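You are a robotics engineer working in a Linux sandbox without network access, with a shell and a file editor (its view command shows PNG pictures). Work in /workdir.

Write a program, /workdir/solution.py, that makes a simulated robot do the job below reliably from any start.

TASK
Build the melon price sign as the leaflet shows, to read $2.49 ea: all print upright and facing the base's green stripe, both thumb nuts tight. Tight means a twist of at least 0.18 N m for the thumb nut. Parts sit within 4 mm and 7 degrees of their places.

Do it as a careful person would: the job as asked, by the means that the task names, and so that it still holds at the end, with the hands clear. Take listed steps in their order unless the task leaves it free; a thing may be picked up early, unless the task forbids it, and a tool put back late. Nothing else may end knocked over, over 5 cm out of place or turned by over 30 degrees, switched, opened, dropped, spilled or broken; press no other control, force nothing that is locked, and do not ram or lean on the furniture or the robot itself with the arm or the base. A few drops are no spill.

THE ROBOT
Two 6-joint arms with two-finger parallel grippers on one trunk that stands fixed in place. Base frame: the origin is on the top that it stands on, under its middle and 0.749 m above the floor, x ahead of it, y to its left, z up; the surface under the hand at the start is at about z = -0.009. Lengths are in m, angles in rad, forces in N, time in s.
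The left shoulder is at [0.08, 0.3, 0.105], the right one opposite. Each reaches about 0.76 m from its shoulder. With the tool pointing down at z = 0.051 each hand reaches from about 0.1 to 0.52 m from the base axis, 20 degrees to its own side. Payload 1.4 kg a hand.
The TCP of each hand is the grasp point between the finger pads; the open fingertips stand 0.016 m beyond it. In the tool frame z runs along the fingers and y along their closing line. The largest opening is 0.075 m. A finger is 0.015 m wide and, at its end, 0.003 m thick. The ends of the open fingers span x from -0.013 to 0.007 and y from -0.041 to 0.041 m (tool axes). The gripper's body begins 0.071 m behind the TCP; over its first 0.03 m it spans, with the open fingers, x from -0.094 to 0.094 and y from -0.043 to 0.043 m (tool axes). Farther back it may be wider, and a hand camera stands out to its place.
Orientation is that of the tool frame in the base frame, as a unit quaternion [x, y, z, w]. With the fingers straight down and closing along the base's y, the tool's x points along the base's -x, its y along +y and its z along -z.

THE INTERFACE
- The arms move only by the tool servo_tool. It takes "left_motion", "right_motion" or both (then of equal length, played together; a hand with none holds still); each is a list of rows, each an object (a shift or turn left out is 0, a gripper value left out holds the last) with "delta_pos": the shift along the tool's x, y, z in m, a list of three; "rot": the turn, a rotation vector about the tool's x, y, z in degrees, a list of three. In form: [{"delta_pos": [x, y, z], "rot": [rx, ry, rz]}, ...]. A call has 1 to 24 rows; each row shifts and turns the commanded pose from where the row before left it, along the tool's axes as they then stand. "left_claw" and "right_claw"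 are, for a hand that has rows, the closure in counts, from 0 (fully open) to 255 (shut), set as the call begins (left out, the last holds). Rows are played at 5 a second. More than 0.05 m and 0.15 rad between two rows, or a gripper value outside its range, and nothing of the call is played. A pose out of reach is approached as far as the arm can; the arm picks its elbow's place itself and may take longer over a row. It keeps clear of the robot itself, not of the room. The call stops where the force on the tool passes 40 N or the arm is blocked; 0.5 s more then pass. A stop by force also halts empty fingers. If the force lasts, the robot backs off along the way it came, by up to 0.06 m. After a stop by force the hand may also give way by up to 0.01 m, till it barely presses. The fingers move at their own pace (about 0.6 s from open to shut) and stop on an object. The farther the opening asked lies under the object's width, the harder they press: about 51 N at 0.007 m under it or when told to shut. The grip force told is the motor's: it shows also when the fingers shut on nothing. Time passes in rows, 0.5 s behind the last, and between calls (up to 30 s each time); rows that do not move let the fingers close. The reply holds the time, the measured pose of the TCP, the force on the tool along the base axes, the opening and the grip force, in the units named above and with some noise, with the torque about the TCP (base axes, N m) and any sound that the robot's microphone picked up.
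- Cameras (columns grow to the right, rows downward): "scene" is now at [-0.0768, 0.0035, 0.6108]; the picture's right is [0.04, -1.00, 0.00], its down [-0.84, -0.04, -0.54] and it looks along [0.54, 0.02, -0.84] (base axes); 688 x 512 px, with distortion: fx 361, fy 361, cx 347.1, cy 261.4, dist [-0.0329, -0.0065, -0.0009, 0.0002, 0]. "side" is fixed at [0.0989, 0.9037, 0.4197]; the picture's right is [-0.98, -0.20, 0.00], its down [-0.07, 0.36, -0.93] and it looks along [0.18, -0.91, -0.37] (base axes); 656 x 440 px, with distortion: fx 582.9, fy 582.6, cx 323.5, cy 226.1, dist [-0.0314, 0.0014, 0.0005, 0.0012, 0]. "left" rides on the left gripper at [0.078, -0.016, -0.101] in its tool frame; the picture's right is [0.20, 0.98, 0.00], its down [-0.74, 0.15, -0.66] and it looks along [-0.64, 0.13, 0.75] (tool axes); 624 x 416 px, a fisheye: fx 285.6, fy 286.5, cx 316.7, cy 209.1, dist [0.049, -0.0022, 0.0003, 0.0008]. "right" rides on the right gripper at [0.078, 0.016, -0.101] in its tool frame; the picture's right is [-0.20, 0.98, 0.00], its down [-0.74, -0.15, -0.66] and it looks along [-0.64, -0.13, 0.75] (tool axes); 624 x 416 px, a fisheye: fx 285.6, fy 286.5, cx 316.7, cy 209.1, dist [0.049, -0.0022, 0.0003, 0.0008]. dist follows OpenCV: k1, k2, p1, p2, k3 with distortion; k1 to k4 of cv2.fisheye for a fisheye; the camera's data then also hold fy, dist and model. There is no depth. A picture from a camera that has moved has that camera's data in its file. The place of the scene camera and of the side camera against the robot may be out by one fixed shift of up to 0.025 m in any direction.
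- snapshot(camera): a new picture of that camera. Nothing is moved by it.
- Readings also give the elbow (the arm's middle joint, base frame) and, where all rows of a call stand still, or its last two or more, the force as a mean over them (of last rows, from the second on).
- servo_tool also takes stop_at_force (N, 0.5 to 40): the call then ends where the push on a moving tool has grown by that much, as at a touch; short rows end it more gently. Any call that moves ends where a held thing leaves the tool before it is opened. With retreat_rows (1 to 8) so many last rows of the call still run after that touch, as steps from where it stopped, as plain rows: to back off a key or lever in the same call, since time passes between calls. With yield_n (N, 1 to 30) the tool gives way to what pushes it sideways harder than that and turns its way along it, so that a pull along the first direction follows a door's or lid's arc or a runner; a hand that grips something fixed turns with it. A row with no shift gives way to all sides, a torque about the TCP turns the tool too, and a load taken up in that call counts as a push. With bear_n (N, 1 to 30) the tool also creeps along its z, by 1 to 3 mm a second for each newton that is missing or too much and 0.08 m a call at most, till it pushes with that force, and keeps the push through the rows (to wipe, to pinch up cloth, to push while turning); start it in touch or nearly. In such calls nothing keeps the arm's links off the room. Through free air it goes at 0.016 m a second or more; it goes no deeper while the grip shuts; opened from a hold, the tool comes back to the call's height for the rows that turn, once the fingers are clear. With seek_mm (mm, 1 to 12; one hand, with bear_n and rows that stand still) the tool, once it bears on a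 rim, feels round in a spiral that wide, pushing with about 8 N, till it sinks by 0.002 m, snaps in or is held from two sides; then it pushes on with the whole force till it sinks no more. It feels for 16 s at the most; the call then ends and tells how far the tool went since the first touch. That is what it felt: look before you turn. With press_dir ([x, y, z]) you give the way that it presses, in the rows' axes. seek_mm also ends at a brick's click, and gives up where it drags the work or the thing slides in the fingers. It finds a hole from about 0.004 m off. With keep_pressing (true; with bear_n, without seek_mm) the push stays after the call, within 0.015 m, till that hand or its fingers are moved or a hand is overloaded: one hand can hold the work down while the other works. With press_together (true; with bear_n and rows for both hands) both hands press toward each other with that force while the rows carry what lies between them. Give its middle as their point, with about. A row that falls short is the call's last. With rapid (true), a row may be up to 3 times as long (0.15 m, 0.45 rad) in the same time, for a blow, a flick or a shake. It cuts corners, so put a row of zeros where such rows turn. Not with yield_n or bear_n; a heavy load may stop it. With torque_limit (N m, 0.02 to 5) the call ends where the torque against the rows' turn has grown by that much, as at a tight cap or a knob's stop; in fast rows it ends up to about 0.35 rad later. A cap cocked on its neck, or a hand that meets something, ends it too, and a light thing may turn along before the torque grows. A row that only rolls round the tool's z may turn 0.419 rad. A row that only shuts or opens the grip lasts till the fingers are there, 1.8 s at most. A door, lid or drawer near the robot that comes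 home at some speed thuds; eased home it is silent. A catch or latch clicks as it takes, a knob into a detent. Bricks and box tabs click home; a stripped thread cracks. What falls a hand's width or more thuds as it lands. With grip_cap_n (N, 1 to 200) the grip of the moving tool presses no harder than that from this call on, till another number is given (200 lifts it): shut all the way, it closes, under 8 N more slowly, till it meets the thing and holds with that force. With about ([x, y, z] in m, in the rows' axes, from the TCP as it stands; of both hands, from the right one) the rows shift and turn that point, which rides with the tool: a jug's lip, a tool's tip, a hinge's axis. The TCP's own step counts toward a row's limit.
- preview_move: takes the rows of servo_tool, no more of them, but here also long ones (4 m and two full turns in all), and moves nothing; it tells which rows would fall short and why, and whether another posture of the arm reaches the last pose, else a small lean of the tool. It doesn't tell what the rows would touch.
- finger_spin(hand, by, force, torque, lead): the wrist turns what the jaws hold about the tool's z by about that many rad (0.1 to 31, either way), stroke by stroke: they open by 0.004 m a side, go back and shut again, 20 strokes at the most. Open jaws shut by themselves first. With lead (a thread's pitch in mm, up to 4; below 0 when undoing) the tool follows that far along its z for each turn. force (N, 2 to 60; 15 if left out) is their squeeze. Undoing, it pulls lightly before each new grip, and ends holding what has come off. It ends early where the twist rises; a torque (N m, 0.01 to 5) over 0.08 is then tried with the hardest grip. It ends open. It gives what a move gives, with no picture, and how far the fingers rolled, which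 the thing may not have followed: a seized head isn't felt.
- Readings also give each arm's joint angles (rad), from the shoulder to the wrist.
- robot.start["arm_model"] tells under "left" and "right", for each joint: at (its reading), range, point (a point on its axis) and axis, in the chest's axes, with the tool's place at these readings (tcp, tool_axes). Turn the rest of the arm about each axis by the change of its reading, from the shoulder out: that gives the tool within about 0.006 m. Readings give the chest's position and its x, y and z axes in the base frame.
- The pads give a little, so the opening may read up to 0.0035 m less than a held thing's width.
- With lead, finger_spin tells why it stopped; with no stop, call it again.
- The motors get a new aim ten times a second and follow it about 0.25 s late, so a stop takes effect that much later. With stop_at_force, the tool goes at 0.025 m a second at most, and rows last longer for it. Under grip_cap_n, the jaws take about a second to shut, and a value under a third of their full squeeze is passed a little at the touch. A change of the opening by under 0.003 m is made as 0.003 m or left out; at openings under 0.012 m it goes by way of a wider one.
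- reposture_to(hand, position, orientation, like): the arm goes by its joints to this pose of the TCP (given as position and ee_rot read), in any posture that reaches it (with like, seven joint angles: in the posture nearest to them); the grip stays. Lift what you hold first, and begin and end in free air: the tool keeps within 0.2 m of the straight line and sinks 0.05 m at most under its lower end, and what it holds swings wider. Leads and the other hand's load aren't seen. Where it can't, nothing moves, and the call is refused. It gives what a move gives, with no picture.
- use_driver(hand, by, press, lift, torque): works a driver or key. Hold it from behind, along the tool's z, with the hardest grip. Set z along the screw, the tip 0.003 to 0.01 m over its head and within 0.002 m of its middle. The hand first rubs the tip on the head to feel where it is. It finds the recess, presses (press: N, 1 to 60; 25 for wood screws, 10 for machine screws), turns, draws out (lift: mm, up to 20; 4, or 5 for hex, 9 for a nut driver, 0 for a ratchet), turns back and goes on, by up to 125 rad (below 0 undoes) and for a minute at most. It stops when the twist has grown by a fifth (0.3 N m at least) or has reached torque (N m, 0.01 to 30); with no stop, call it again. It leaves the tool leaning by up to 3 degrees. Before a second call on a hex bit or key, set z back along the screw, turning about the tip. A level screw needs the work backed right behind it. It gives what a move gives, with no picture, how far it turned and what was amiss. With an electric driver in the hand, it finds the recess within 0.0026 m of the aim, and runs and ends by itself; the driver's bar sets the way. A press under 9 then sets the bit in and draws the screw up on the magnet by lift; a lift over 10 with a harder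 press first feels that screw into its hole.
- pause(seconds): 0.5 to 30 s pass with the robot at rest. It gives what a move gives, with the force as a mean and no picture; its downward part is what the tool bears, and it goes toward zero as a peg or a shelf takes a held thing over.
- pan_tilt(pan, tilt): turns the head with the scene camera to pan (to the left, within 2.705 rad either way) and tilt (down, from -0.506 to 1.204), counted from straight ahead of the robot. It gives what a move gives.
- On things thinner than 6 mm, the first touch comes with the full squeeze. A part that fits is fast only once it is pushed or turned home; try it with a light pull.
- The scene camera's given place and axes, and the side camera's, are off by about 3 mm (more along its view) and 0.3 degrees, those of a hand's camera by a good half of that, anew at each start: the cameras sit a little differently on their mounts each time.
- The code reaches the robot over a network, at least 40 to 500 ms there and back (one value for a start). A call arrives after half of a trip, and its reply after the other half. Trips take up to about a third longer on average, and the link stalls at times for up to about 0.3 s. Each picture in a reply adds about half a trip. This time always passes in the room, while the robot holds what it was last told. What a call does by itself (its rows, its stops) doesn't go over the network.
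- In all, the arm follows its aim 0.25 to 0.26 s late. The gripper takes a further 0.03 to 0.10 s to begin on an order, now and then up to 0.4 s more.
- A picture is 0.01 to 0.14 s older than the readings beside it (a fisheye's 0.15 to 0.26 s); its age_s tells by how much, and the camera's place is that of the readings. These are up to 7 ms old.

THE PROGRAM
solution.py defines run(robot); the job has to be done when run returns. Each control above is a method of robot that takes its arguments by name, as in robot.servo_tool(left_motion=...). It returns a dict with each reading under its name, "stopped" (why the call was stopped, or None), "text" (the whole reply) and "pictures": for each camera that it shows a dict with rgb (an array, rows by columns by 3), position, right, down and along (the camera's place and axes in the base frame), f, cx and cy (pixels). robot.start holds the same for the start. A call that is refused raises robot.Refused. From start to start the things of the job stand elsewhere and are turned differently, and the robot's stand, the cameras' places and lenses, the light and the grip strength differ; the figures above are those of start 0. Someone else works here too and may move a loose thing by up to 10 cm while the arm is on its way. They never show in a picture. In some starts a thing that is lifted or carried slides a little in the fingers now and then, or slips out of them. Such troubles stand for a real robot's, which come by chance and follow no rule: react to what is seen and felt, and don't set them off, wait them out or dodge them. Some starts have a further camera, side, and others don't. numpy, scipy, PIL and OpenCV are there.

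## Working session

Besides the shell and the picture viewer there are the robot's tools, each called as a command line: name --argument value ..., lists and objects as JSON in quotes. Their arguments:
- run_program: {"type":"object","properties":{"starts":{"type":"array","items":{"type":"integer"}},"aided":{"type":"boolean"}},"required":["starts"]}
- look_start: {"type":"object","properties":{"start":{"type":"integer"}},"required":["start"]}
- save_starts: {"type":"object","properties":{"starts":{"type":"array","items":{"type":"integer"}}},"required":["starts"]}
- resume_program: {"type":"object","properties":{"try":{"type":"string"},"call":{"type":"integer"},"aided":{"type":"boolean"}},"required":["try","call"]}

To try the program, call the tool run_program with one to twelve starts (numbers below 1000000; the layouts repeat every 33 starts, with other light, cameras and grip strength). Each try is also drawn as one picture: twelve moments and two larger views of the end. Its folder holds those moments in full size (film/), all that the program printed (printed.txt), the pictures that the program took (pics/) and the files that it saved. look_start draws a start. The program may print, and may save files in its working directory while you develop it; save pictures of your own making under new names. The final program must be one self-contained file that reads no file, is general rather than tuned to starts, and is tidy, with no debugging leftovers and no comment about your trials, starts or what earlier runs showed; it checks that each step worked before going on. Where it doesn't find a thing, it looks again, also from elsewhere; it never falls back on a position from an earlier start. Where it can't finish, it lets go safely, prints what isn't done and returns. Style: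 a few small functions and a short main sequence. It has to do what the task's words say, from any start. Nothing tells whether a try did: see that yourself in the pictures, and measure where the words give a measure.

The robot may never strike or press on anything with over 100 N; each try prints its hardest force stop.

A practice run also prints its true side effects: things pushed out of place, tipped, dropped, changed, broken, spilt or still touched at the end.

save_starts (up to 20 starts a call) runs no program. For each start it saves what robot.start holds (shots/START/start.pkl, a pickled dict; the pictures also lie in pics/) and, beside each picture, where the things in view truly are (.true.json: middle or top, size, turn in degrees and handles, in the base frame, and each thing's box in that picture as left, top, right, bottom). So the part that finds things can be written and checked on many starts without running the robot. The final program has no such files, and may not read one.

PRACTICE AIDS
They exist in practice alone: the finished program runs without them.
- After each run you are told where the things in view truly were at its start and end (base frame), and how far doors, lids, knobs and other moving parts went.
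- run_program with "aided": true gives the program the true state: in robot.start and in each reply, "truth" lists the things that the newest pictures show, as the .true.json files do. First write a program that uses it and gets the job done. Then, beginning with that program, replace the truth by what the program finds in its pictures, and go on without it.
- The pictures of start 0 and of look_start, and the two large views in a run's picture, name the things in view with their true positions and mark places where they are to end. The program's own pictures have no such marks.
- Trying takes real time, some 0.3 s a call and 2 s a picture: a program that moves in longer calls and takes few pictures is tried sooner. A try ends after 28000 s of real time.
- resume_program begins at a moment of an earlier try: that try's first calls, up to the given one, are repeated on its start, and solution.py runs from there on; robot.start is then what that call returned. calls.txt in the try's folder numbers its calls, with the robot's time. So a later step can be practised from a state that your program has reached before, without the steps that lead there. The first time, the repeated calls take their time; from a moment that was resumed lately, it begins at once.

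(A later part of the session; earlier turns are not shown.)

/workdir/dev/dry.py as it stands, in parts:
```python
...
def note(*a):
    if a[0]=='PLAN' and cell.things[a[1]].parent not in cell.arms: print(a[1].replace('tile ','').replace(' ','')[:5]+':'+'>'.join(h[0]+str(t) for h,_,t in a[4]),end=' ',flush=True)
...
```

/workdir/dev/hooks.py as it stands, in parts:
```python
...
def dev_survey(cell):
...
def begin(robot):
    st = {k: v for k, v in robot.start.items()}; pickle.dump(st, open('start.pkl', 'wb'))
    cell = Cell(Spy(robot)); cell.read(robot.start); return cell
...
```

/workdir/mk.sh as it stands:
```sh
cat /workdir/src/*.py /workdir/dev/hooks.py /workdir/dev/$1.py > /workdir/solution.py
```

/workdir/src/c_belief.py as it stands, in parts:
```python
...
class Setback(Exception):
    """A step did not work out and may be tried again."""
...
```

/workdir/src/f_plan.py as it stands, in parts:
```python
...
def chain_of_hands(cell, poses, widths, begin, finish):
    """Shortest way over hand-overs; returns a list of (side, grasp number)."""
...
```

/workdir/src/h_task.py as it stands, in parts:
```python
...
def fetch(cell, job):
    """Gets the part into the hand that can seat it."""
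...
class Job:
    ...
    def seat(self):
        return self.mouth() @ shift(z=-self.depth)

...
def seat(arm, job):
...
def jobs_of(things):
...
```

```bash
cd /workdir && cat src/h_task.py; cat dev/hooks.py dev/lib.py dev/dry.py dev/m1.py dev/show.py
```

```text
# ---------------------------------------------------------------- taking and handing over

def take_hold(arm, part, grasp, width):
    """From the stand-off: looks, closes in on the part and grips it."""
    for _ in range(2):
        look(arm)
        settle(arm, lambda: part.pose() @ grasp @ STANDOFF, .002)
    steer(arm, part.pose() @ grasp @ shift(z=-.012))
    look(arm)
    settle(arm, lambda: part.pose() @ grasp)
    arm.grip(0, wait=4)
    if abs(arm.opening - width + .001) > .003:
        arm.grip(width + SPARE)
        steer(arm, arm.pose() @ STANDOFF)
        raise Setback(f'the {part.name} is not between the fingers')
    slip = untwist(inv(arm.pose()) @ part.pose() @ grasp) * [1, 0, 1, 0, 1, 0]
    part.attach(arm, twist(slip) @ inv(grasp), doubt([1, .5, 1], [.7, 1.2, .7], grasp))


def pick(arm, part, grasp, width):
    park(arm.other())
    arm.grip(width + SPARE, wait=1)
    travel(arm, arm.joints(part.pose() @ grasp @ STANDOFF))
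    take_hold(arm, part, grasp, width)
    start = arm.pose()
    for rise in (.008, LIFT):
        steer(arm, shift(z=rise) @ start, pace=.15)
    look(arm)


def hand_over(arm, part, grasp, width):
    """The arm takes the part out of the other hand."""
    giver, places = arm.other(), np.vstack([meeting_places(arm.cell) for _ in range(3)])
    hold, openings = places @ inv(part.local()), np.full(len(places), width + SPARE)
    cost = strain(Room(arm, [part], []), [(places @ grasp, openings), (places @ grasp @ STANDOFF, openings)])
    cost += strain(Room(giver, postures=[]), [(hold, openings), (hold @ STANDOFF, openings)])
    places, hold, cost = (a[np.isfinite(cost)] for a in (places, hold, cost))
    if not len(places):
        raise Setback(f'no place to hand over the {part.name}')
    gap = np.minimum(Room(giver, postures=[]).clearance(giver.joints(hold), giver.opening, True),
                     Room(arm, [part], []).clearance(arm.joints(places @ grasp @ STANDOFF), width + SPARE))
    cost += (np.maximum(.05 - gap, 0) / .015) ** 2 + .3 * norm(giver.joints(hold) - giver.q, axis=1)
    park(arm)
    travel(giver, giver.joints(hold[np.argmin(cost)]))
    look(giver)
    arm.grip(width + SPARE, wait=1)
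    travel(arm, arm.joints(part.pose() @ grasp @ STANDOFF))
    take_hold(arm, part, grasp, width)
    let_go(giver)
    look(arm)


def let_go(arm):
    arm.grip(arm.opening + SPARE, wait=3)
    steer(arm, arm.pose() @ STANDOFF)


def fetch(cell, job):
    """Gets the part into the hand that can seat it."""
    for _ in range(5):
        chain = plan(cell, job)
        if job.part.parent not in cell.arms:
            pick(chain[0][0], job.part, *chain[0][1:])
        elif len(chain) > 1:
            hand_over(chain[1][0], job.part, *chain[1][1:])
        else:
            return chain[0][0]
    raise Setback(f'no hand can seat the {job.part.name}')


# ---------------------------------------------------------------- seating

class Job:
    """A part and its way in: marks are where its two ends enter, as (thing, x, z); depth is how far it then sinks."""

    def __init__(self, part, marks, half, depth, rise=.02, turns=(0,)):
        self.part, self.marks, self.half, self.depth, self.rise, self.turns = part, marks, half, depth, rise, turns
        self.turn, self.long, self.cameras = 0, half > .1, []

    def mouth(self, end=0):
        """The frame where the end -1 or 1 of the part, or its middle, enters."""
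        frames = [host.pose() @ shift(x, 0, z) for host, x, z in self.marks]
        a, b = (T[:3, 3] for T in frames)
        y = np.cross(frames[0][:3, 2] + frames[1][:3, 2], b - a)
        axes = np.transpose([b - a, y, np.cross(b - a, y)])
        T = shift(*(a + b + end * (b - a)) / 2)
        T[:3, :3] = axes / norm(axes, axis=0)
        return T

    def seat(self):
        return self.mouth() @ shift(z=-self.depth)

    def foot(self, end=0):
        return turn('z', -self.turn) @ shift(end * self.half)

    def miss(self, end=0):
        """Where that end of the part is against its mouth."""
        return (inv(self.mouth(end)) @ self.part.pose() @ self.foot(end))[:3, 3]

    def tool(self, offset, end=0):
        """The tool pose that holds that end at an offset from its mouth."""
        return self.mouth(end) @ offset @ inv(self.part.local() @ self.foot(end))


def watch(job):
    """Looks at the part and its seat, both of which may have given a little."""
    arm = job.part.parent
    job.part.loosen(doubt([.1, 0, .1], [.05, .3 if job.long else .1, .05], inv(job.part.local())))
    shake(arm.cell)
    for camera in job.cameras:
        look(camera)
    note('   ..', job.miss(-1) * 1000, job.miss(1) * 1000, arm.cell.last[arm.hand + '_contact_force'], 'sd',
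         1000 * np.sqrt(np.diag((lambda Q: Q @ arm.cell.belief.cov @ Q.T)(wanted(job)))))


def shake(cell):
    """The parts of the sign sit loosely and may have rocked."""
    for thing in cell.family(cell.things['base']):
        thing.loosen(doubt([.05, .05, 0], [0, 0, .02]) if thing.shape is BASE else
                     doubt(.05, [1 if thing.shape is TILE else .2, .2 if thing.shape is POST else .05, .05]))


def wanted(job):
    rows = []
    for end, (host, _, _) in zip((-1, 1), job.marks):
        point = job.mouth(end)[:3, 3]
        rows.append(job.mouth()[:3, :3].T @ (point_sway(job.part, point) - point_sway(host, point)))
    return np.vstack(rows)


def call_watcher(arm, job):
    """Brings the other camera to watch the part go in."""
    postures = [arm.q] + [arm.joints(job.tool(shift(z=z)) @ back) for z in (0, -job.depth) for back in (np.eye(4), STANDOFF)]
    things = [job.part] + arm.cell.family(job.marks[0][0])
    take_view(arm.other(), things, job.mouth()[:3, 3], wanted(job) * np.tile([.7, 1, .5], 2)[:, None], postures)
    job.cameras = [arm, arm.other()]


def enter(arm, job, end=0, slant=np.eye(4)):
    """Lines an end of the part up over its mouth and lowers it; tells whether it went in."""
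    def hover(height):
        steer(arm, job.tool(shift(z=height) @ slant, end))
        learn(arm, job.tool(shift(z=height if height > .002 else job.miss(end)[2]) @ slant, end))

    def astray():
        return max(np.abs((job.miss(e) - slant[:3, 3])[:2] * [.4 if end else 1, 1]).max() for e in ([end] if end else [-1, 1]))

    for attempt in range(4):
        for _ in range(3):
            hover(.003)
            if astray() < .0005:
                break
        watch(job)
        if astray() < .0006:
            break
    height = min(job.miss(end)[2], .003)
    while job.miss(end)[2] > -.003:
        if job.miss(end)[2] - height > (.004 if end else .007):
            return False
        height -= .002
        note('down', height * 1000)
        hover(height)
        watch(job)
    return True


def push_home(arm, job):
    height = job.miss()[2]
    while job.miss()[2] - height < .007 and height > -job.depth - .012:
        height = min(height, job.miss()[2]) - (.012 if height > .02 - job.depth else .004)
        steer(arm, job.tool(shift(z=height)), pace=.15)
        note('push', height * 1000, job.miss() * 1000)
        if job.long:
            watch(job)
    watch(job)
    return job.miss()[2] < .003 - job.depth


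def bring(arm, job):
    park(arm.other())
    travel(arm, arm.joints(job.tool(shift(z=job.rise))))
    job.cameras = [arm]
    watch(job)
    settle(arm, lambda: job.tool(shift(z=job.rise)), .002)
    first = int(np.sign((inv(job.mouth()) @ arm.camera.pose())[0, 3]))
    steps = [(end, shift(-.002 * end * (job.part.shape is not BAR)) @ turn('y', .052 * first)) for end in (first, -first)]
    steps = steps if job.long else [(0, np.eye(4))]
    steer(arm, job.tool(shift(z=.009) @ steps[0][1], steps[0][0]), pace=.2)
    call_watcher(arm, job)
    watch(job)
    return steps


def seat(arm, job):
    for step in bring(arm, job):
        note('STEP', step[:1])
        if not any(enter(arm, job, *step) for _ in range(4)):
            raise Setback(f'the {job.part.name} does not go in')
    if not push_home(arm, job):
        raise Setback(f'the {job.part.name} sticks')
    host = job.marks[0][0].root() if job.long else job.marks[0][0]
    job.part.attach(host, inv(host.pose()) @ job.seat() @ turn('z', job.turn), doubt(1, 1))
    let_go(arm)
    for _ in range(9):
        shake(arm.cell)
    for camera in job.cameras:
        look(camera)
    note('SITS', job.miss(-1) * 1000, job.miss(1) * 1000)


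def jobs_of(things):
    base, bar, posts = things['base'], things['cross bar'], [things['post 1'], things['post 2']]

    def into(name, host, x, half, depth, **options):
        return Job(things[name], [(host, x + end * half, host.shape.size[2]) for end in (-1, 1)], abs(half), depth, **options)

    jobs = [into(f'tile {sign}', base, .041 * (i - 2), .018, .012, rise=.07) for i, sign in enumerate(['$', '2.', '4', '9', 'ea'])]
    jobs += [into('post 1', base, -.116, .012, .019, rise=.07), into('post 2', base, .116, -.012, .019, rise=.07)]
    jobs += [Job(things[name], [(post, .0057, .143) for post in posts], .1103, depth, rise=.03)
             for name, depth in (('origin strip', .0665), ('name panel', .049))]
    jobs += [Job(bar, [(post, STUD * MM, .166) for post in posts], .119, .023, turns=(0, PI))]
    jobs += [Job(things[f'nut {i + 1}'], [(post, STUD * MM + x, .166) for x in (-MM, MM)], MM, .011,
                 turns=np.radians(range(0, 360, 30))) for i, post in enumerate(posts)]
    return jobs + [into('melon topper', bar, -.045, .012, .009), into('star topper', bar, .045, .012, .009)]


SURVEY = [(.25, -1), (-.4, -1), (-1.05, -1), (-.5, 0), (.25, 0), (.9, 1), (.25, 1)]


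def raise_arms(cell):
    for arm in cell.arms:
        arm.drive([np.r_[arm.q[0], .1, 1.2, 1.45, 0, 0], PARK])


def calibrate_camera(arm):
    """Places the camera against its own open fingers."""
    photo, fingers = Photo(arm), Frame(arm.cell.belief, arm, np.eye(4), doubt(.2, .2))
    photo.limit[:], fingers.shape = 9, OPEN_FINGERS
    photo.match([fingers], least=.6)


# ---- development hooks
import pickle, time
np.set_printoptions(precision=1, suppress=True, linewidth=200)
LOG = open('log.txt', 'w'); CELL = []; NPIC = [0]; TRUTH = {}
def note(*a):
    print('%4.0f' % (CELL[0].last['time'] if CELL else 0), *[('%.2f' % x if isinstance(x, float) else x) for x in a], file=LOG, flush=True)
_read = Cell.read
def read_(self, reply):
    self.last = reply; CELL[:] = [self]; _read(self, reply)
Cell.read = read_
def freeze(cell):
    names = {id(a): a.hand for a in cell.arms}; names.update({id(t): n for n, t in cell.things.items()}); names[id(cell.table)] = 'table'
    shapes = {id(v): k for k, v in globals().items() if isinstance(v, Shape)}
    return dict(mean=cell.belief.mean.copy(), cov=cell.belief.cov.astype(np.float64), time=cell.last['time'], calls=cell.robot.calls,
        things=[(n, shapes[id(t.shape)], names[id(t.parent)], t.rest, t.at) for n, t in cell.things.items()],
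        arms=[{k: getattr(a, k) for k in ('q', 'lash', 'bias', 'aim', 'bend', 'opening')} | dict(mount=a.camera.rest) for a in cell.arms])
class Spy:
    def __init__(s, robot): s.r, s.start, s.Refused, s.calls = robot, robot.start, robot.Refused, 0
    def __getattr__(s, name):
        def call(**kw):
            r = getattr(s.r, name)(**kw); s.calls += 1
            if r.get('stopped'): note('STOP', r['stopped'])
            for l in r.get('text', '').split('\n'):
                if 'sound' in l or 'heard' in l: note(l)
            if name == 'snapshot':
                NPIC[0] += 1
                for t in r.get('truth', []): TRUTH[t['name']] = t
                with open('shots.pkl', 'ab') as f: pickle.dump((kw['camera'], freeze(CELL[0]), r.get('truth')), f)
            return r
        return call
_look = look
def look(arm, *a, **k):
    before = arm.pose(); t = time.process_time(); p = _look(arm, *a, **k)
    note('  pic', NPIC[0], arm.hand[0], untwist(inv(before) @ arm.pose())[:3] * 1000, ' '.join('%s:%d/%d' % (x.name.replace(' ', '')[-7:], p.found[x], p.expected[x]) for x in p.expected if p.expected[x] > 9 and (p.share(x) < .5 or x.parent in arm.cell.arms or x.name == 'base')))
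    return p
_plan = plan
def plan(cell, job):
    t = time.process_time(); c = _plan(cell, job)
    note('PLAN', job.part.name, 'call', cell.robot.calls, [(a.hand, (G @ PAD)[[0, 2], 3].round(3).tolist(), round(np.degrees(np.arctan2(G[2, 0], -G[2, 2])))) for a, G, w in c], time.process_time() - t)
    return c
def from_truth(cell):
    by = collections.defaultdict(list)
    for t in cell.robot.start['truth']: by[t['name']].append(shift(*t['centre'][:2]) @ turn('z', np.radians(t['yaw'])))
    flat = doubt([6, 6, 0], [0, 0, 1.5])
    add = lambda n, s, T: Thing(cell, n, s, cell.table, T, flat)
    add('base', BASE, by['sign base'][0]); add('cross bar', BAR, by['cross bar'][0])
    for i in (1, 2): add(f'nut {i}', NUT, by['thumb nut'][i - 1])
    h = add('tile holder', TILE_HOLDER, by['dollar tile'][0] @ shift(.027, .035))
    for i, n in enumerate('9 $ 7 2. 5 ea 4 3.'.split()):
        Thing(cell, 'tile ' + n, TILE, h, shift((i % 4 - 1.5) * .054, *((-.035, .006) if i < 4 else (.035, .038))), doubt(.3, .5))
    h = add('post holder', POST_HOLDER, by['star topper'][0] @ shift(-.028))
    for n, s, x, z in (('post 1', POST, -.102, .005), ('post 2', POST, -.042, .005), ('star topper', STAR, .028, .015), ('melon topper', MELON, .11, .015)):
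        Thing(cell, n, s, h, shift(x, 0, z), doubt(.4, .3))
    h = add('panel holder', PANEL_HOLDER, by['name panel'][0] @ shift(0, -.025))
    Thing(cell, 'name panel', PANEL, h, shift(0, .025, .004), doubt(.4, .3))
    S = by['origin strip'][0]
    if norm((inv(h.local()) @ S)[:2, 3] - [0, -.025]) < .006: Thing(cell, 'origin strip', STRIP, h, shift(0, -.025, .008), doubt(.4, .3))
    else: add('origin strip', STRIP, S)
def dev_survey(cell):
    [calibrate_camera(a) for a in cell.arms]; from_truth(cell); raise_arms(cell)
    for arm in cell.arms:
        s = SIDE[arm.hand]
        for pan, roll in SURVEY:
            arm.drive([np.array([s * pan, -.3, 1.45, 1.48, -.15 * s * roll, 1.57 * s * roll])]); look(arm)
        arm.drive([PARK])
    t = TRUTH.get('leaflet'); note(t)
    if t: Thing(cell, 'leaflet', LEAFLET, cell.table, shift(*t['centre'][:2]) @ turn('z', np.radians(t['yaw'])) @ shift(0, -.096), doubt([10, 10, 0], [0, 0, 2]))
def begin(robot):
    st = {k: v for k, v in robot.start.items()}; pickle.dump(st, open('start.pkl', 'wb'))
    cell = Cell(Spy(robot)); cell.read(robot.start); return cell
def resume(robot, run, pic):
    """Goes on from the belief saved with a picture of an earlier try."""
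    f = open(f'/workdir/runs/{run}/shots.pkl', 'rb')
    for _ in range(pic): _, st, _ = pickle.load(f)
    now = robot.start; spy = Spy(robot); spy.start = pickle.load(open(f'/workdir/runs/{run}/start.pkl', 'rb')); pickle.dump(spy.start, open('start.pkl', 'wb'))
    cell = Cell(spy); by = {a.hand: a for a in cell.arms}; by['table'] = cell.table; spy.calls = st['calls']
    for n, s, p, rest, at in st['things']: by[n] = Thing(cell, n, globals()[s], None, rest, doubt(0, 0)); by[n].at = at
    for n, s, p, rest, at in st['things']: by[n].parent = by[p]
    for a, d in zip(cell.arms, st['arms']): a.__dict__.update(d); a.camera.rest = d['mount']
    cell.belief.mean, cell.belief.cov = st['mean'], st['cov']; cell.read(robot.pause(seconds=.5))
    return cell
import os; os.environ['OMP_NUM_THREADS']='1'; os.environ['OPENBLAS_NUM_THREADS']='1'
import sys,glob,pickle,json,time; sys.path.insert(0,'/workdir/dev')
from mont import load,truth,mont,save,crop
for _f in sorted(glob.glob('/workdir/src/*.py')): exec(compile(open(_f).read(),_f,'exec'))
np.set_printoptions(precision=2,suppress=True,linewidth=170)
cv2.setNumThreads(1)
def note(*a): pass
class Fake:
    class Refused(Exception): pass
    def __init__(s,n): s.start=load(n) if isinstance(n,int) else n
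def shots(run):
    d=glob.glob(f'/workdir/runs/{run}')[0];out=[]
    with open(d+'/shots.pkl','rb') as f:
        while f.peek(1): out.append(pickle.load(f))
    files=sorted((x for x in glob.glob(d+'/pics/*.png') if not os.path.basename(x).startswith('000')),key=lambda x:int(os.path.basename(x).split('_')[0]))[-len(out):]
    return pickle.load(open(d+'/start.pkl','rb')),[o+(f,) for o,f in zip(out,files)]
def thaw(start,st):
    cell=Cell(Fake(start));by={a.hand:a for a in cell.arms};by['table']=cell.table
    for n,s,p,rest,at in st['things']: by[n]=Thing(cell,n,globals()[s],None,rest,doubt(0,0));by[n].at=at
    for n,s,p,rest,at in st['things']: by[n].parent=by[p]
    for a,d in zip(cell.arms,st['arms']): a.__dict__.update(d);a.camera.rest=d['mount']
    cell.belief.mean,cell.belief.cov=st['mean'].copy(),st['cov'].astype(float)
    return cell
def photo_of(cell,hand,file):
    arm=cell.arms[hand=='right'];cell.robot.pause=lambda **k:None;rd=cell.read;cell.read=lambda r:None
    cell.robot.snapshot=lambda camera:{'pictures':{camera:{'rgb':cv2.imread(file)[...,::-1].copy()}}}
    p=Photo(arm);cell.read=rd;return p
def overlay(p,k=2,mask=True):
    im=(255*(p.rgb/255.)**.7).astype(np.uint8)
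    im=cv2.resize(im,None,fx=k,fy=k,interpolation=cv2.INTER_CUBIC)
    if mask: cv2.drawContours(im,[c*k for c in cv2.findContours((p.limit>5).astype(np.uint8),1,1)[0]],-1,(0,0,255))
    if p.cell.things:
        for u in p.edges(list(p.cell.things.values()))[0]:
            x,y=((u+.5)*k-.5).round().astype(int);im[y:y+1+(k>2),x:x+1+(k>2)]=(255,0,255)
    return im
"""Kinematic dry run: ideal arm, no pictures."""
from lib import *
import traceback
os.chdir('/tmp');exec(open('/workdir/dev/hooks.py').read())
class Sim:
    class Refused(Exception): pass
    def __init__(s,n):
        s.start=load(n);s.start['truth']=truth(n);c=Cell(Fake(n));s.T={a.hand:a.aim for a in c.arms};s.w={h:.075 for h in SIDE};s.t=0;s.calls=0;s.q={a.hand:a.q for a in c.arms}
    def reply(s):
        r=dict(stopped=None,time=s.t,text='');s.calls+=1
        for h in SIDE:
            c=joints_for(h,s.T[h]);q=s.q[h]=np.clip(s.q[h],c-FRICTION*.8,c+FRICTION*.8);k=SIDE[h]
            r.update({h+'_joint angles':[-k*q[0],q[1],0,q[2],q[3],k*q[4]+PI/2,k*q[5]],h+'_position':links(h,q)[-1][:3,3],h+'_grip_width':s.w[h],h+'_wrist_torque':[0,0,0],h+'_contact_force':[0,0,0]})
        return r
    def pause(s,seconds): s.t+=seconds;return s.reply()
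    def servo_tool(s,**k):
        for h in SIDE:
            for r in k.get(h+'_motion',[]):
                assert norm(r['delta_pos'])<=.05 and np.radians(norm(r.get('rot',0)))<=.15,r
                s.T[h]=s.T[h]@twist(np.r_[r['delta_pos'],np.radians(r.get('rot',[0,0,0]))]);s.t+=.2
            if h+'_claw' in k: s.w[h]=.075*(1-k[h+'_claw']/255) or s.width
        s.t+=.7;return s.reply()
class Blind(View):
    def __init__(s,arm): s.arm,s.cell=arm,arm.cell;s.expected=collections.defaultdict(lambda:50);s.found=s.expected;arm.cell.robot.t+=.8
    def share(s,t): return 1
look=lambda arm,*a,**k:Blind(arm)
_th=take_hold
def take_hold(arm,part,grasp,width): arm.cell.robot.width=width;return _th(arm,part,grasp,width)
def push_home(arm,job): steer(arm,job.tool(shift(z=-job.depth)));return True
def note(*a):
    if a[0]=='PLAN' and cell.things[a[1]].parent not in cell.arms: print(a[1].replace('tile ','').replace(' ','')[:5]+':'+'>'.join(h[0]+str(t) for h,_,t in a[4]),end=' ',flush=True)
for n in eval(sys.argv[1]):
    t=time.time();cell=Cell(Sim(n));cell.read(cell.robot.start);from_truth(cell);raise_arms(cell);print(n,end=' ')
    for job in jobs_of(cell.things):
        try: seat(fetch(cell,job),job)
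        except Setback as e:
            print('\n   !!',job.part.name,e,[f.name for f in traceback.extract_tb(e.__traceback__)[1:]]);b=cell.things['base'];job.part.attach(b,inv(b.pose())@job.seat(),doubt(1,1))
            for a in cell.arms: a.drive([PARK])
    print('sim %d s, cpu %d s'%(cell.robot.t,time.time()-t))
def run(robot):
    cell = begin(robot); dev_survey(cell); J = jobs_of(cell.things)
    for job in J[:2] + J[5:10]:
        seat(fetch(cell, job), job)
from lib import *
os.system('rm -f /workdir/view/g.png')
# show.py run k cols pics... ; k>2 crops round the tool
run,k,cols=sys.argv[1],int(sys.argv[2]),int(sys.argv[3]);start,S=shots(run);ims=[]
for a in sys.argv[4:]:
    n,*name=a.split(':');h,st,tr,f=S[int(n)-1];cell=thaw(start,st);p=photo_of(cell,h,f)
    if not os.environ.get('PRE'):
        p.match_all()
    im=overlay(p,k)
    if k>2:
        X=p.arm.pose()@[0,0,.035,1] if not name else cell.things[name[0]].pose()@[*(np.array(eval(name[1]))/1000 if len(name)>1 else (0,0,0)),1]
        u=p.pixels(X[None,:3])[0][0]*k;im=cv2.getRectSubPix(im,(560,480),(int(u[0])-.5,int(u[1])-.5))
    im=im[::-1,::-1].copy();cv2.putText(im,n+h[0],(5,20),0,.7,(255,0,0),2);ims.append(im)
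save('g.png',mont(ims,cols))
```

```bash
cd /workdir/dev && sed -i 's/^from lib import \*/exec(open("\/workdir\/dev\/lib.py").read())/' dry.py && timeout 500 python3 dry.py [20,0]
```

```text
20 $:l-15 2.:l-15 4:l-20 9:l-20 ea:l-25 post1:l-25 post2:l-35>r-140>l-40 
   !! post 2 no grasp for the post 2 ['fetch', 'plan', 'plan']
origi:r-15 namep:r-20 cross:r35>l-45 nut1:l35 nut2:r30 melon:r-35>l-160>r-25 start:l0>r-120>l-45 sim 848 s, cpu 30 s
0 $:l-20 2.:l-15 4:l-15 9:l-15 ea:l-10 post1:l-30 post2:l-15 origi:r-20 namep:r-20 cross:r35>l-45 nut1:r35 nut2:r35 melon:r-30 start:r-45 sim 818 s, cpu 27 s
```

```bash
cd /workdir && ./ed <<'E'
@@ f sub
    if (begin + finish).min() > begin.min() + finish.min() + 5:
        chain = chain_of_hands(cell, poses, widths, begin, finish)
    if not np.isfinite(begin[chain[0]] + finish[chain[-1]]):
        raise Setback(f'no grasp for the {part.name}')
==
    cost = (begin + finish).min()
    for allowance in (5, 14, 16, 20, 30):
        if cost > begin.min() + finish.min() + allowance:
            cost, chain = min((cost, chain), chain_of_hands(cell, poses, widths, begin, finish))
    if not np.isfinite(cost):
        raise Setback(f'no grasp for the {part.name}')
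@@ f sub
    """Shortest way over hand-overs; returns a list of (side, grasp number)."""
==
    """Shortest way over hand-overs among some of the grasps; returns its cost and a list of (side, grasp number)."""
@@ f sub
    return [nodes[i] for i in chain]
==
    return begin[nodes[chain[0]]] + to_go[chain[0]], [nodes[i] for i in chain]
E
cat > dev/m1.py <<'E'
def run(robot):
    import traceback
    cell = begin(robot); dev_survey(cell); J = jobs_of(cell.things)
    for job in J[:2] + J[5:10]:
        try: seat(fetch(cell, job), job)
        except Setback as e: print(job.part.name, e); note(traceback.format_exc()); return
E
sh mk.sh m1; cd dev; (python3 dry.py "range(0,33,2)" > /tmp/dry0.txt 2>&1 &) ; (python3 dry.py "range(1,33,2)" > /tmp/dry1.txt 2>&1 &); sleep 40; cat /tmp/dry0.txt /tmp/dry1.txt
```

```text
0 $:l-20 2.:l-15 4:l-15 9:l-15 ea:l-10 post1:l-30 post2:l-15 origi:r-20 namep:r-20 cross:r35>l-45 nut1:r35 nut2:r35 melon:r-30 start:r-45 sim 818 s, cpu 28 s
2 $:r-15 2.:r-15 4:r-15 9:r-20 ea:r-15 post1:l-25 post2:r40 origi:r30 1 $:l-5 2.:l-10 4:l-10 9:r-53 
   !! tile 9 no free way for the right arm ['fetch', 'hand_over', 'travel', 'route']
ea:l-15 post1:l-30 post2:l-25>r-120>l-25 origi:r-25 namep:r-30 cross:r35 nut1:l30 nut2:r35 melon:l-25 start:l-25 sim 794 s, cpu 32 s
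3 $:r-15 2.:r-5 4:r-10 9:l-30 ea:l-20 post1:r-53>l-140>r-15 
```

run_program --starts '[20,0,29,8]' --aided true

```text
start 20: the program ran to its end; ended at 141 s after 125 calls; force stops 0; side effects: sign dollar is still touched; picture: runs/013_start20/film.png
truly, at the start (base frame, m): sign base middle [0.293, -0.047, 0.005], turned -104.0 degrees; nine tile middle [0.196, 0.352, 0.033], turned -77.0 degrees; dollar tile middle [0.208, 0.299, 0.033], turned -77.0 degrees; two tile middle [0.232, 0.194, 0.033], turned -77.0 degrees; each tile middle [0.276, 0.315, 0.065], turned -77.0 degrees; four tile middle [0.288, 0.262, 0.065], turned -77.0 degrees; grooved post middle [0.445, 0.318, 0.081], turned -88.0 degrees; grooved post middle [0.447, 0.258, 0.081], turned -88.0 degrees; origin strip middle [0.449, -0.247, 0.002], turned 104.0 degrees; name panel middle [0.259, -0.404, 0.021], turned -108.0 degrees; cross bar middle [0.364, -0.41, -0.001], turned -95.0 degrees; melon topper middle [0.451, 0.106, 0.03], turned -88.0 degrees; star topper middle [0.449, 0.188, 0.042], turned -88.0 degrees; thumb nut middle [0.158, 0.043, 0.001], turned -63.0 degrees; thumb nut middle [0.149, -0.102, 0.001], turned -176.0 degrees; three tile middle [0.3, 0.209, 0.065], turned -77.0 degrees
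truly, at the end (base frame, m): sign base middle [0.293, -0.047, 0.005], turned -104.0 degrees; nine tile middle [0.196, 0.352, 0.033], turned -77.0 degrees; dollar tile middle [0.313, 0.032, 0.039], turned -104.0 degrees; two tile middle [0.232, 0.194, 0.033], turned -77.0 degrees; each tile middle [0.276, 0.315, 0.065], turned -77.0 degrees; four tile middle [0.288, 0.262, 0.065], turned -77.0 degrees; grooved post middle [0.445, 0.318, 0.081], turned -88.0 degrees; grooved post middle [0.447, 0.258, 0.081], turned -88.0 degrees; origin strip middle [0.449, -0.247, 0.002], turned 104.0 degrees; name panel middle [0.259, -0.404, 0.021], turned -108.0 degrees; cross bar middle [0.364, -0.41, -0.001], turned -95.0 degrees; melon topper middle [0.451, 0.106, 0.03], turned -88.0 degrees; star topper middle [0.449, 0.188, 0.042], turned -88.0 degrees; thumb nut middle [0.158, 0.043, 0.001], turned -63.0 degrees; thumb nut middle [0.149, -0.102, 0.001], turned -176.0 degrees; three tile middle [0.3, 0.209, 0.065], turned -77.0 degrees
tile $ the tile $ sticks

start 0: the program ran to its end; ended at 131 s after 103 calls; force stops 0; side effects: sign dollar is still touched; picture: runs/013_start0/film.png
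truly, at the start (base frame, m): sign base middle [0.295, -0.009, 0.003], turned 85.0 degrees; nine tile middle [0.243, 0.394, 0.031], turned -103.0 degrees; dollar tile middle [0.231, 0.341, 0.031], turned -103.0 degrees; two tile middle [0.206, 0.236, 0.031], turned -103.0 degrees; each tile middle [0.299, 0.325, 0.063], turned -103.0 degrees; four tile middle [0.287, 0.273, 0.063], turned -103.0 degrees; grooved post middle [0.497, 0.311, 0.079], turned -106.0 degrees; grooved post middle [0.48, 0.253, 0.079], turned -106.0 degrees; origin strip middle [0.418, -0.369, 0.0], turned -92.0 degrees; name panel middle [0.343, -0.301, 0.018], turned -81.0 degrees; cross bar middle [0.54, -0.326, -0.003], turned 104.0 degrees; melon topper middle [0.437, 0.107, 0.028], turned -106.0 degrees; star topper middle [0.46, 0.186, 0.039], turned -106.0 degrees; thumb nut middle [0.161, -0.209, -0.002], turned -155.0 degrees; thumb nut middle [0.399, -0.043, -0.002], turned 59.0 degrees; five tile middle [0.311, 0.378, 0.063], turned -103.0 degrees
truly, at the end (base frame, m): sign base middle [0.295, -0.009, 0.003], turned 85.0 degrees; nine tile middle [0.243, 0.394, 0.031], turned -103.0 degrees; dollar tile middle [0.287, -0.09, 0.037], turned 85.0 degrees; two tile middle [0.206, 0.236, 0.031], turned -103.0 degrees; each tile middle [0.299, 0.325, 0.063], turned -103.0 degrees; four tile middle [0.287, 0.273, 0.063], turned -103.0 degrees; grooved post middle [0.497, 0.311, 0.079], turned -106.0 degrees; grooved post middle [0.48, 0.253, 0.079], turned -106.0 degrees; origin strip middle [0.418, -0.369, 0.0], turned -92.0 degrees; name panel middle [0.343, -0.301, 0.018], turned -81.0 degrees; cross bar middle [0.54, -0.326, -0.003], turned 104.0 degrees; melon topper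 middle [0.437, 0.107, 0.028], turned -106.0 degrees; star topper middle [0.46, 0.186, 0.039], turned -106.0 degrees; thumb nut middle [0.161, -0.209, -0.002], turned -155.0 degrees; thumb nut middle [0.399, -0.043, -0.002], turned 59.0 degrees; panel holder middle [0.318, -0.305, -0.002], turned -81.0 degrees
tile $ the tile $ sticks

start 29: the program ran to its end; ended at 243 s after 153 calls; force stops 0; side effects: sign dollar is still touched; picture: runs/013_start29/film.png
truly, at the start (base frame, m): sign base middle [0.263, -0.046, 0.003], turned 87.0 degrees; nine tile middle [0.236, 0.323, 0.031], turned -76.0 degrees; dollar tile middle [0.249, 0.27, 0.031], turned -76.0 degrees; two tile middle [0.274, 0.165, 0.031], turned -76.0 degrees; each tile middle [0.317, 0.287, 0.063], turned -76.0 degrees; four tile middle [0.329, 0.234, 0.063], turned -76.0 degrees; grooved post middle [0.495, 0.372, 0.079], turned -108.0 degrees; grooved post middle [0.476, 0.315, 0.079], turned -108.0 degrees; origin strip middle [0.145, -0.258, 0.0], turned -99.0 degrees; name panel middle [0.299, -0.33, 0.018], turned -97.0 degrees; cross bar middle [0.506, -0.347, -0.003], turned -147.0 degrees; melon topper middle [0.428, 0.17, 0.028], turned -108.0 degrees; star topper middle [0.454, 0.248, 0.039], turned -108.0 degrees; thumb nut middle [0.406, -0.009, -0.002], turned 93.0 degrees; thumb nut middle [0.503, 0.064, -0.002], turned 96.0 degrees; five tile middle [0.304, 0.339, 0.063], turned -76.0 degrees
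truly, at the end (base frame, m): sign base middle [0.263, -0.046, 0.003], turned 87.0 degrees; nine tile middle [0.236, 0.323, 0.031], turned -76.0 degrees; dollar tile middle [0.259, -0.127, 0.037], turned 87.0 degrees; two tile middle [0.274, 0.165, 0.031], turned -76.0 degrees; each tile middle [0.317, 0.287, 0.063], turned -76.0 degrees; four tile middle [0.329, 0.234, 0.063], turned -76.0 degrees; grooved post middle [0.495, 0.372, 0.079], turned -108.0 degrees; grooved post middle [0.476, 0.315, 0.079], turned -108.0 degrees; origin strip middle [0.145, -0.258, 0.0], turned -99.0 degrees; name panel middle [0.299, -0.33, 0.018], turned -97.0 degrees; cross bar middle [0.506, -0.347, -0.003], turned -147.0 degrees; melon topper middle [0.428, 0.17, 0.028], turned -108.0 degrees; star topper middle [0.454, 0.248, 0.039], turned -108.0 degrees; thumb nut middle [0.406, -0.009, -0.002], turned 93.0 degrees; thumb nut middle [0.503, 0.064, -0.002], turned 96.0 degrees; panel holder middle [0.275, -0.327, -0.002], turned -97.0 degrees
tile $ the tile $ sticks

start 8: the program ran to its end; ended at 376 s after 313 calls; force stops 0; side effects: sign two is still touched; picture: runs/013_start8/film.png
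truly, at the start (base frame, m): sign base middle [0.257, -0.149, 0.005], turned -87.0 degrees; nine tile middle [0.222, 0.219, 0.033], turned -91.0 degrees; dollar tile middle [0.221, 0.165, 0.033], turned -91.0 degrees; two tile middle [0.219, 0.057, 0.033], turned -91.0 degrees; each tile middle [0.291, 0.164, 0.065], turned -91.0 degrees; four tile middle [0.29, 0.11, 0.065], turned -91.0 degrees; grooved post middle [0.384, 0.15, 0.081], turned -89.0 degrees; grooved post middle [0.385, 0.09, 0.081], turned -89.0 degrees; origin strip middle [0.23, -0.484, 0.01], turned -127.0 degrees; name panel middle [0.27, -0.514, 0.02], turned -127.0 degrees; cross bar middle [0.406, -0.38, -0.001], turned -87.0 degrees; melon topper middle [0.388, -0.062, 0.03], turned -89.0 degrees; star topper middle [0.386, 0.02, 0.041], turned -89.0 degrees; thumb nut middle [0.375, -0.147, 0.0], turned 75.0 degrees; thumb nut middle [0.118, -0.124, 0.0], turned -83.0 degrees; five tile middle [0.292, 0.218, 0.065], turned -91.0 degrees
truly, at the end (base frame, m): sign base middle [0.257, -0.149, 0.005], turned -87.0 degrees; nine tile middle [0.222, 0.219, 0.033], turned -91.0 degrees; dollar tile middle [0.253, -0.067, 0.039], turned -87.0 degrees; two tile middle [0.255, -0.107, 0.04], turned -86.0 degrees; each tile middle [0.291, 0.164, 0.065], turned -91.0 degrees; four tile middle [0.29, 0.11, 0.065], turned -91.0 degrees; grooved post middle [0.384, 0.15, 0.081], turned -89.0 degrees; grooved post middle [0.385, 0.09, 0.081], turned -89.0 degrees; origin strip middle [0.23, -0.484, 0.01], turned -127.0 degrees; name panel middle [0.27, -0.514, 0.02], turned -127.0 degrees; cross bar middle [0.406, -0.38, -0.001], turned -87.0 degrees; melon topper middle [0.388, -0.062,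 0.03], turned -89.0 degrees; star topper middle [0.386, 0.02, 0.041], turned -89.0 degrees; thumb nut middle [0.375, -0.147, 0.0], turned 75.0 degrees; thumb nut middle [0.118, -0.124, 0.0], turned -83.0 degrees; seven tile middle [0.22, 0.111, 0.033], turned -91.0 degrees
tile 2. the tile 2. sticks
```

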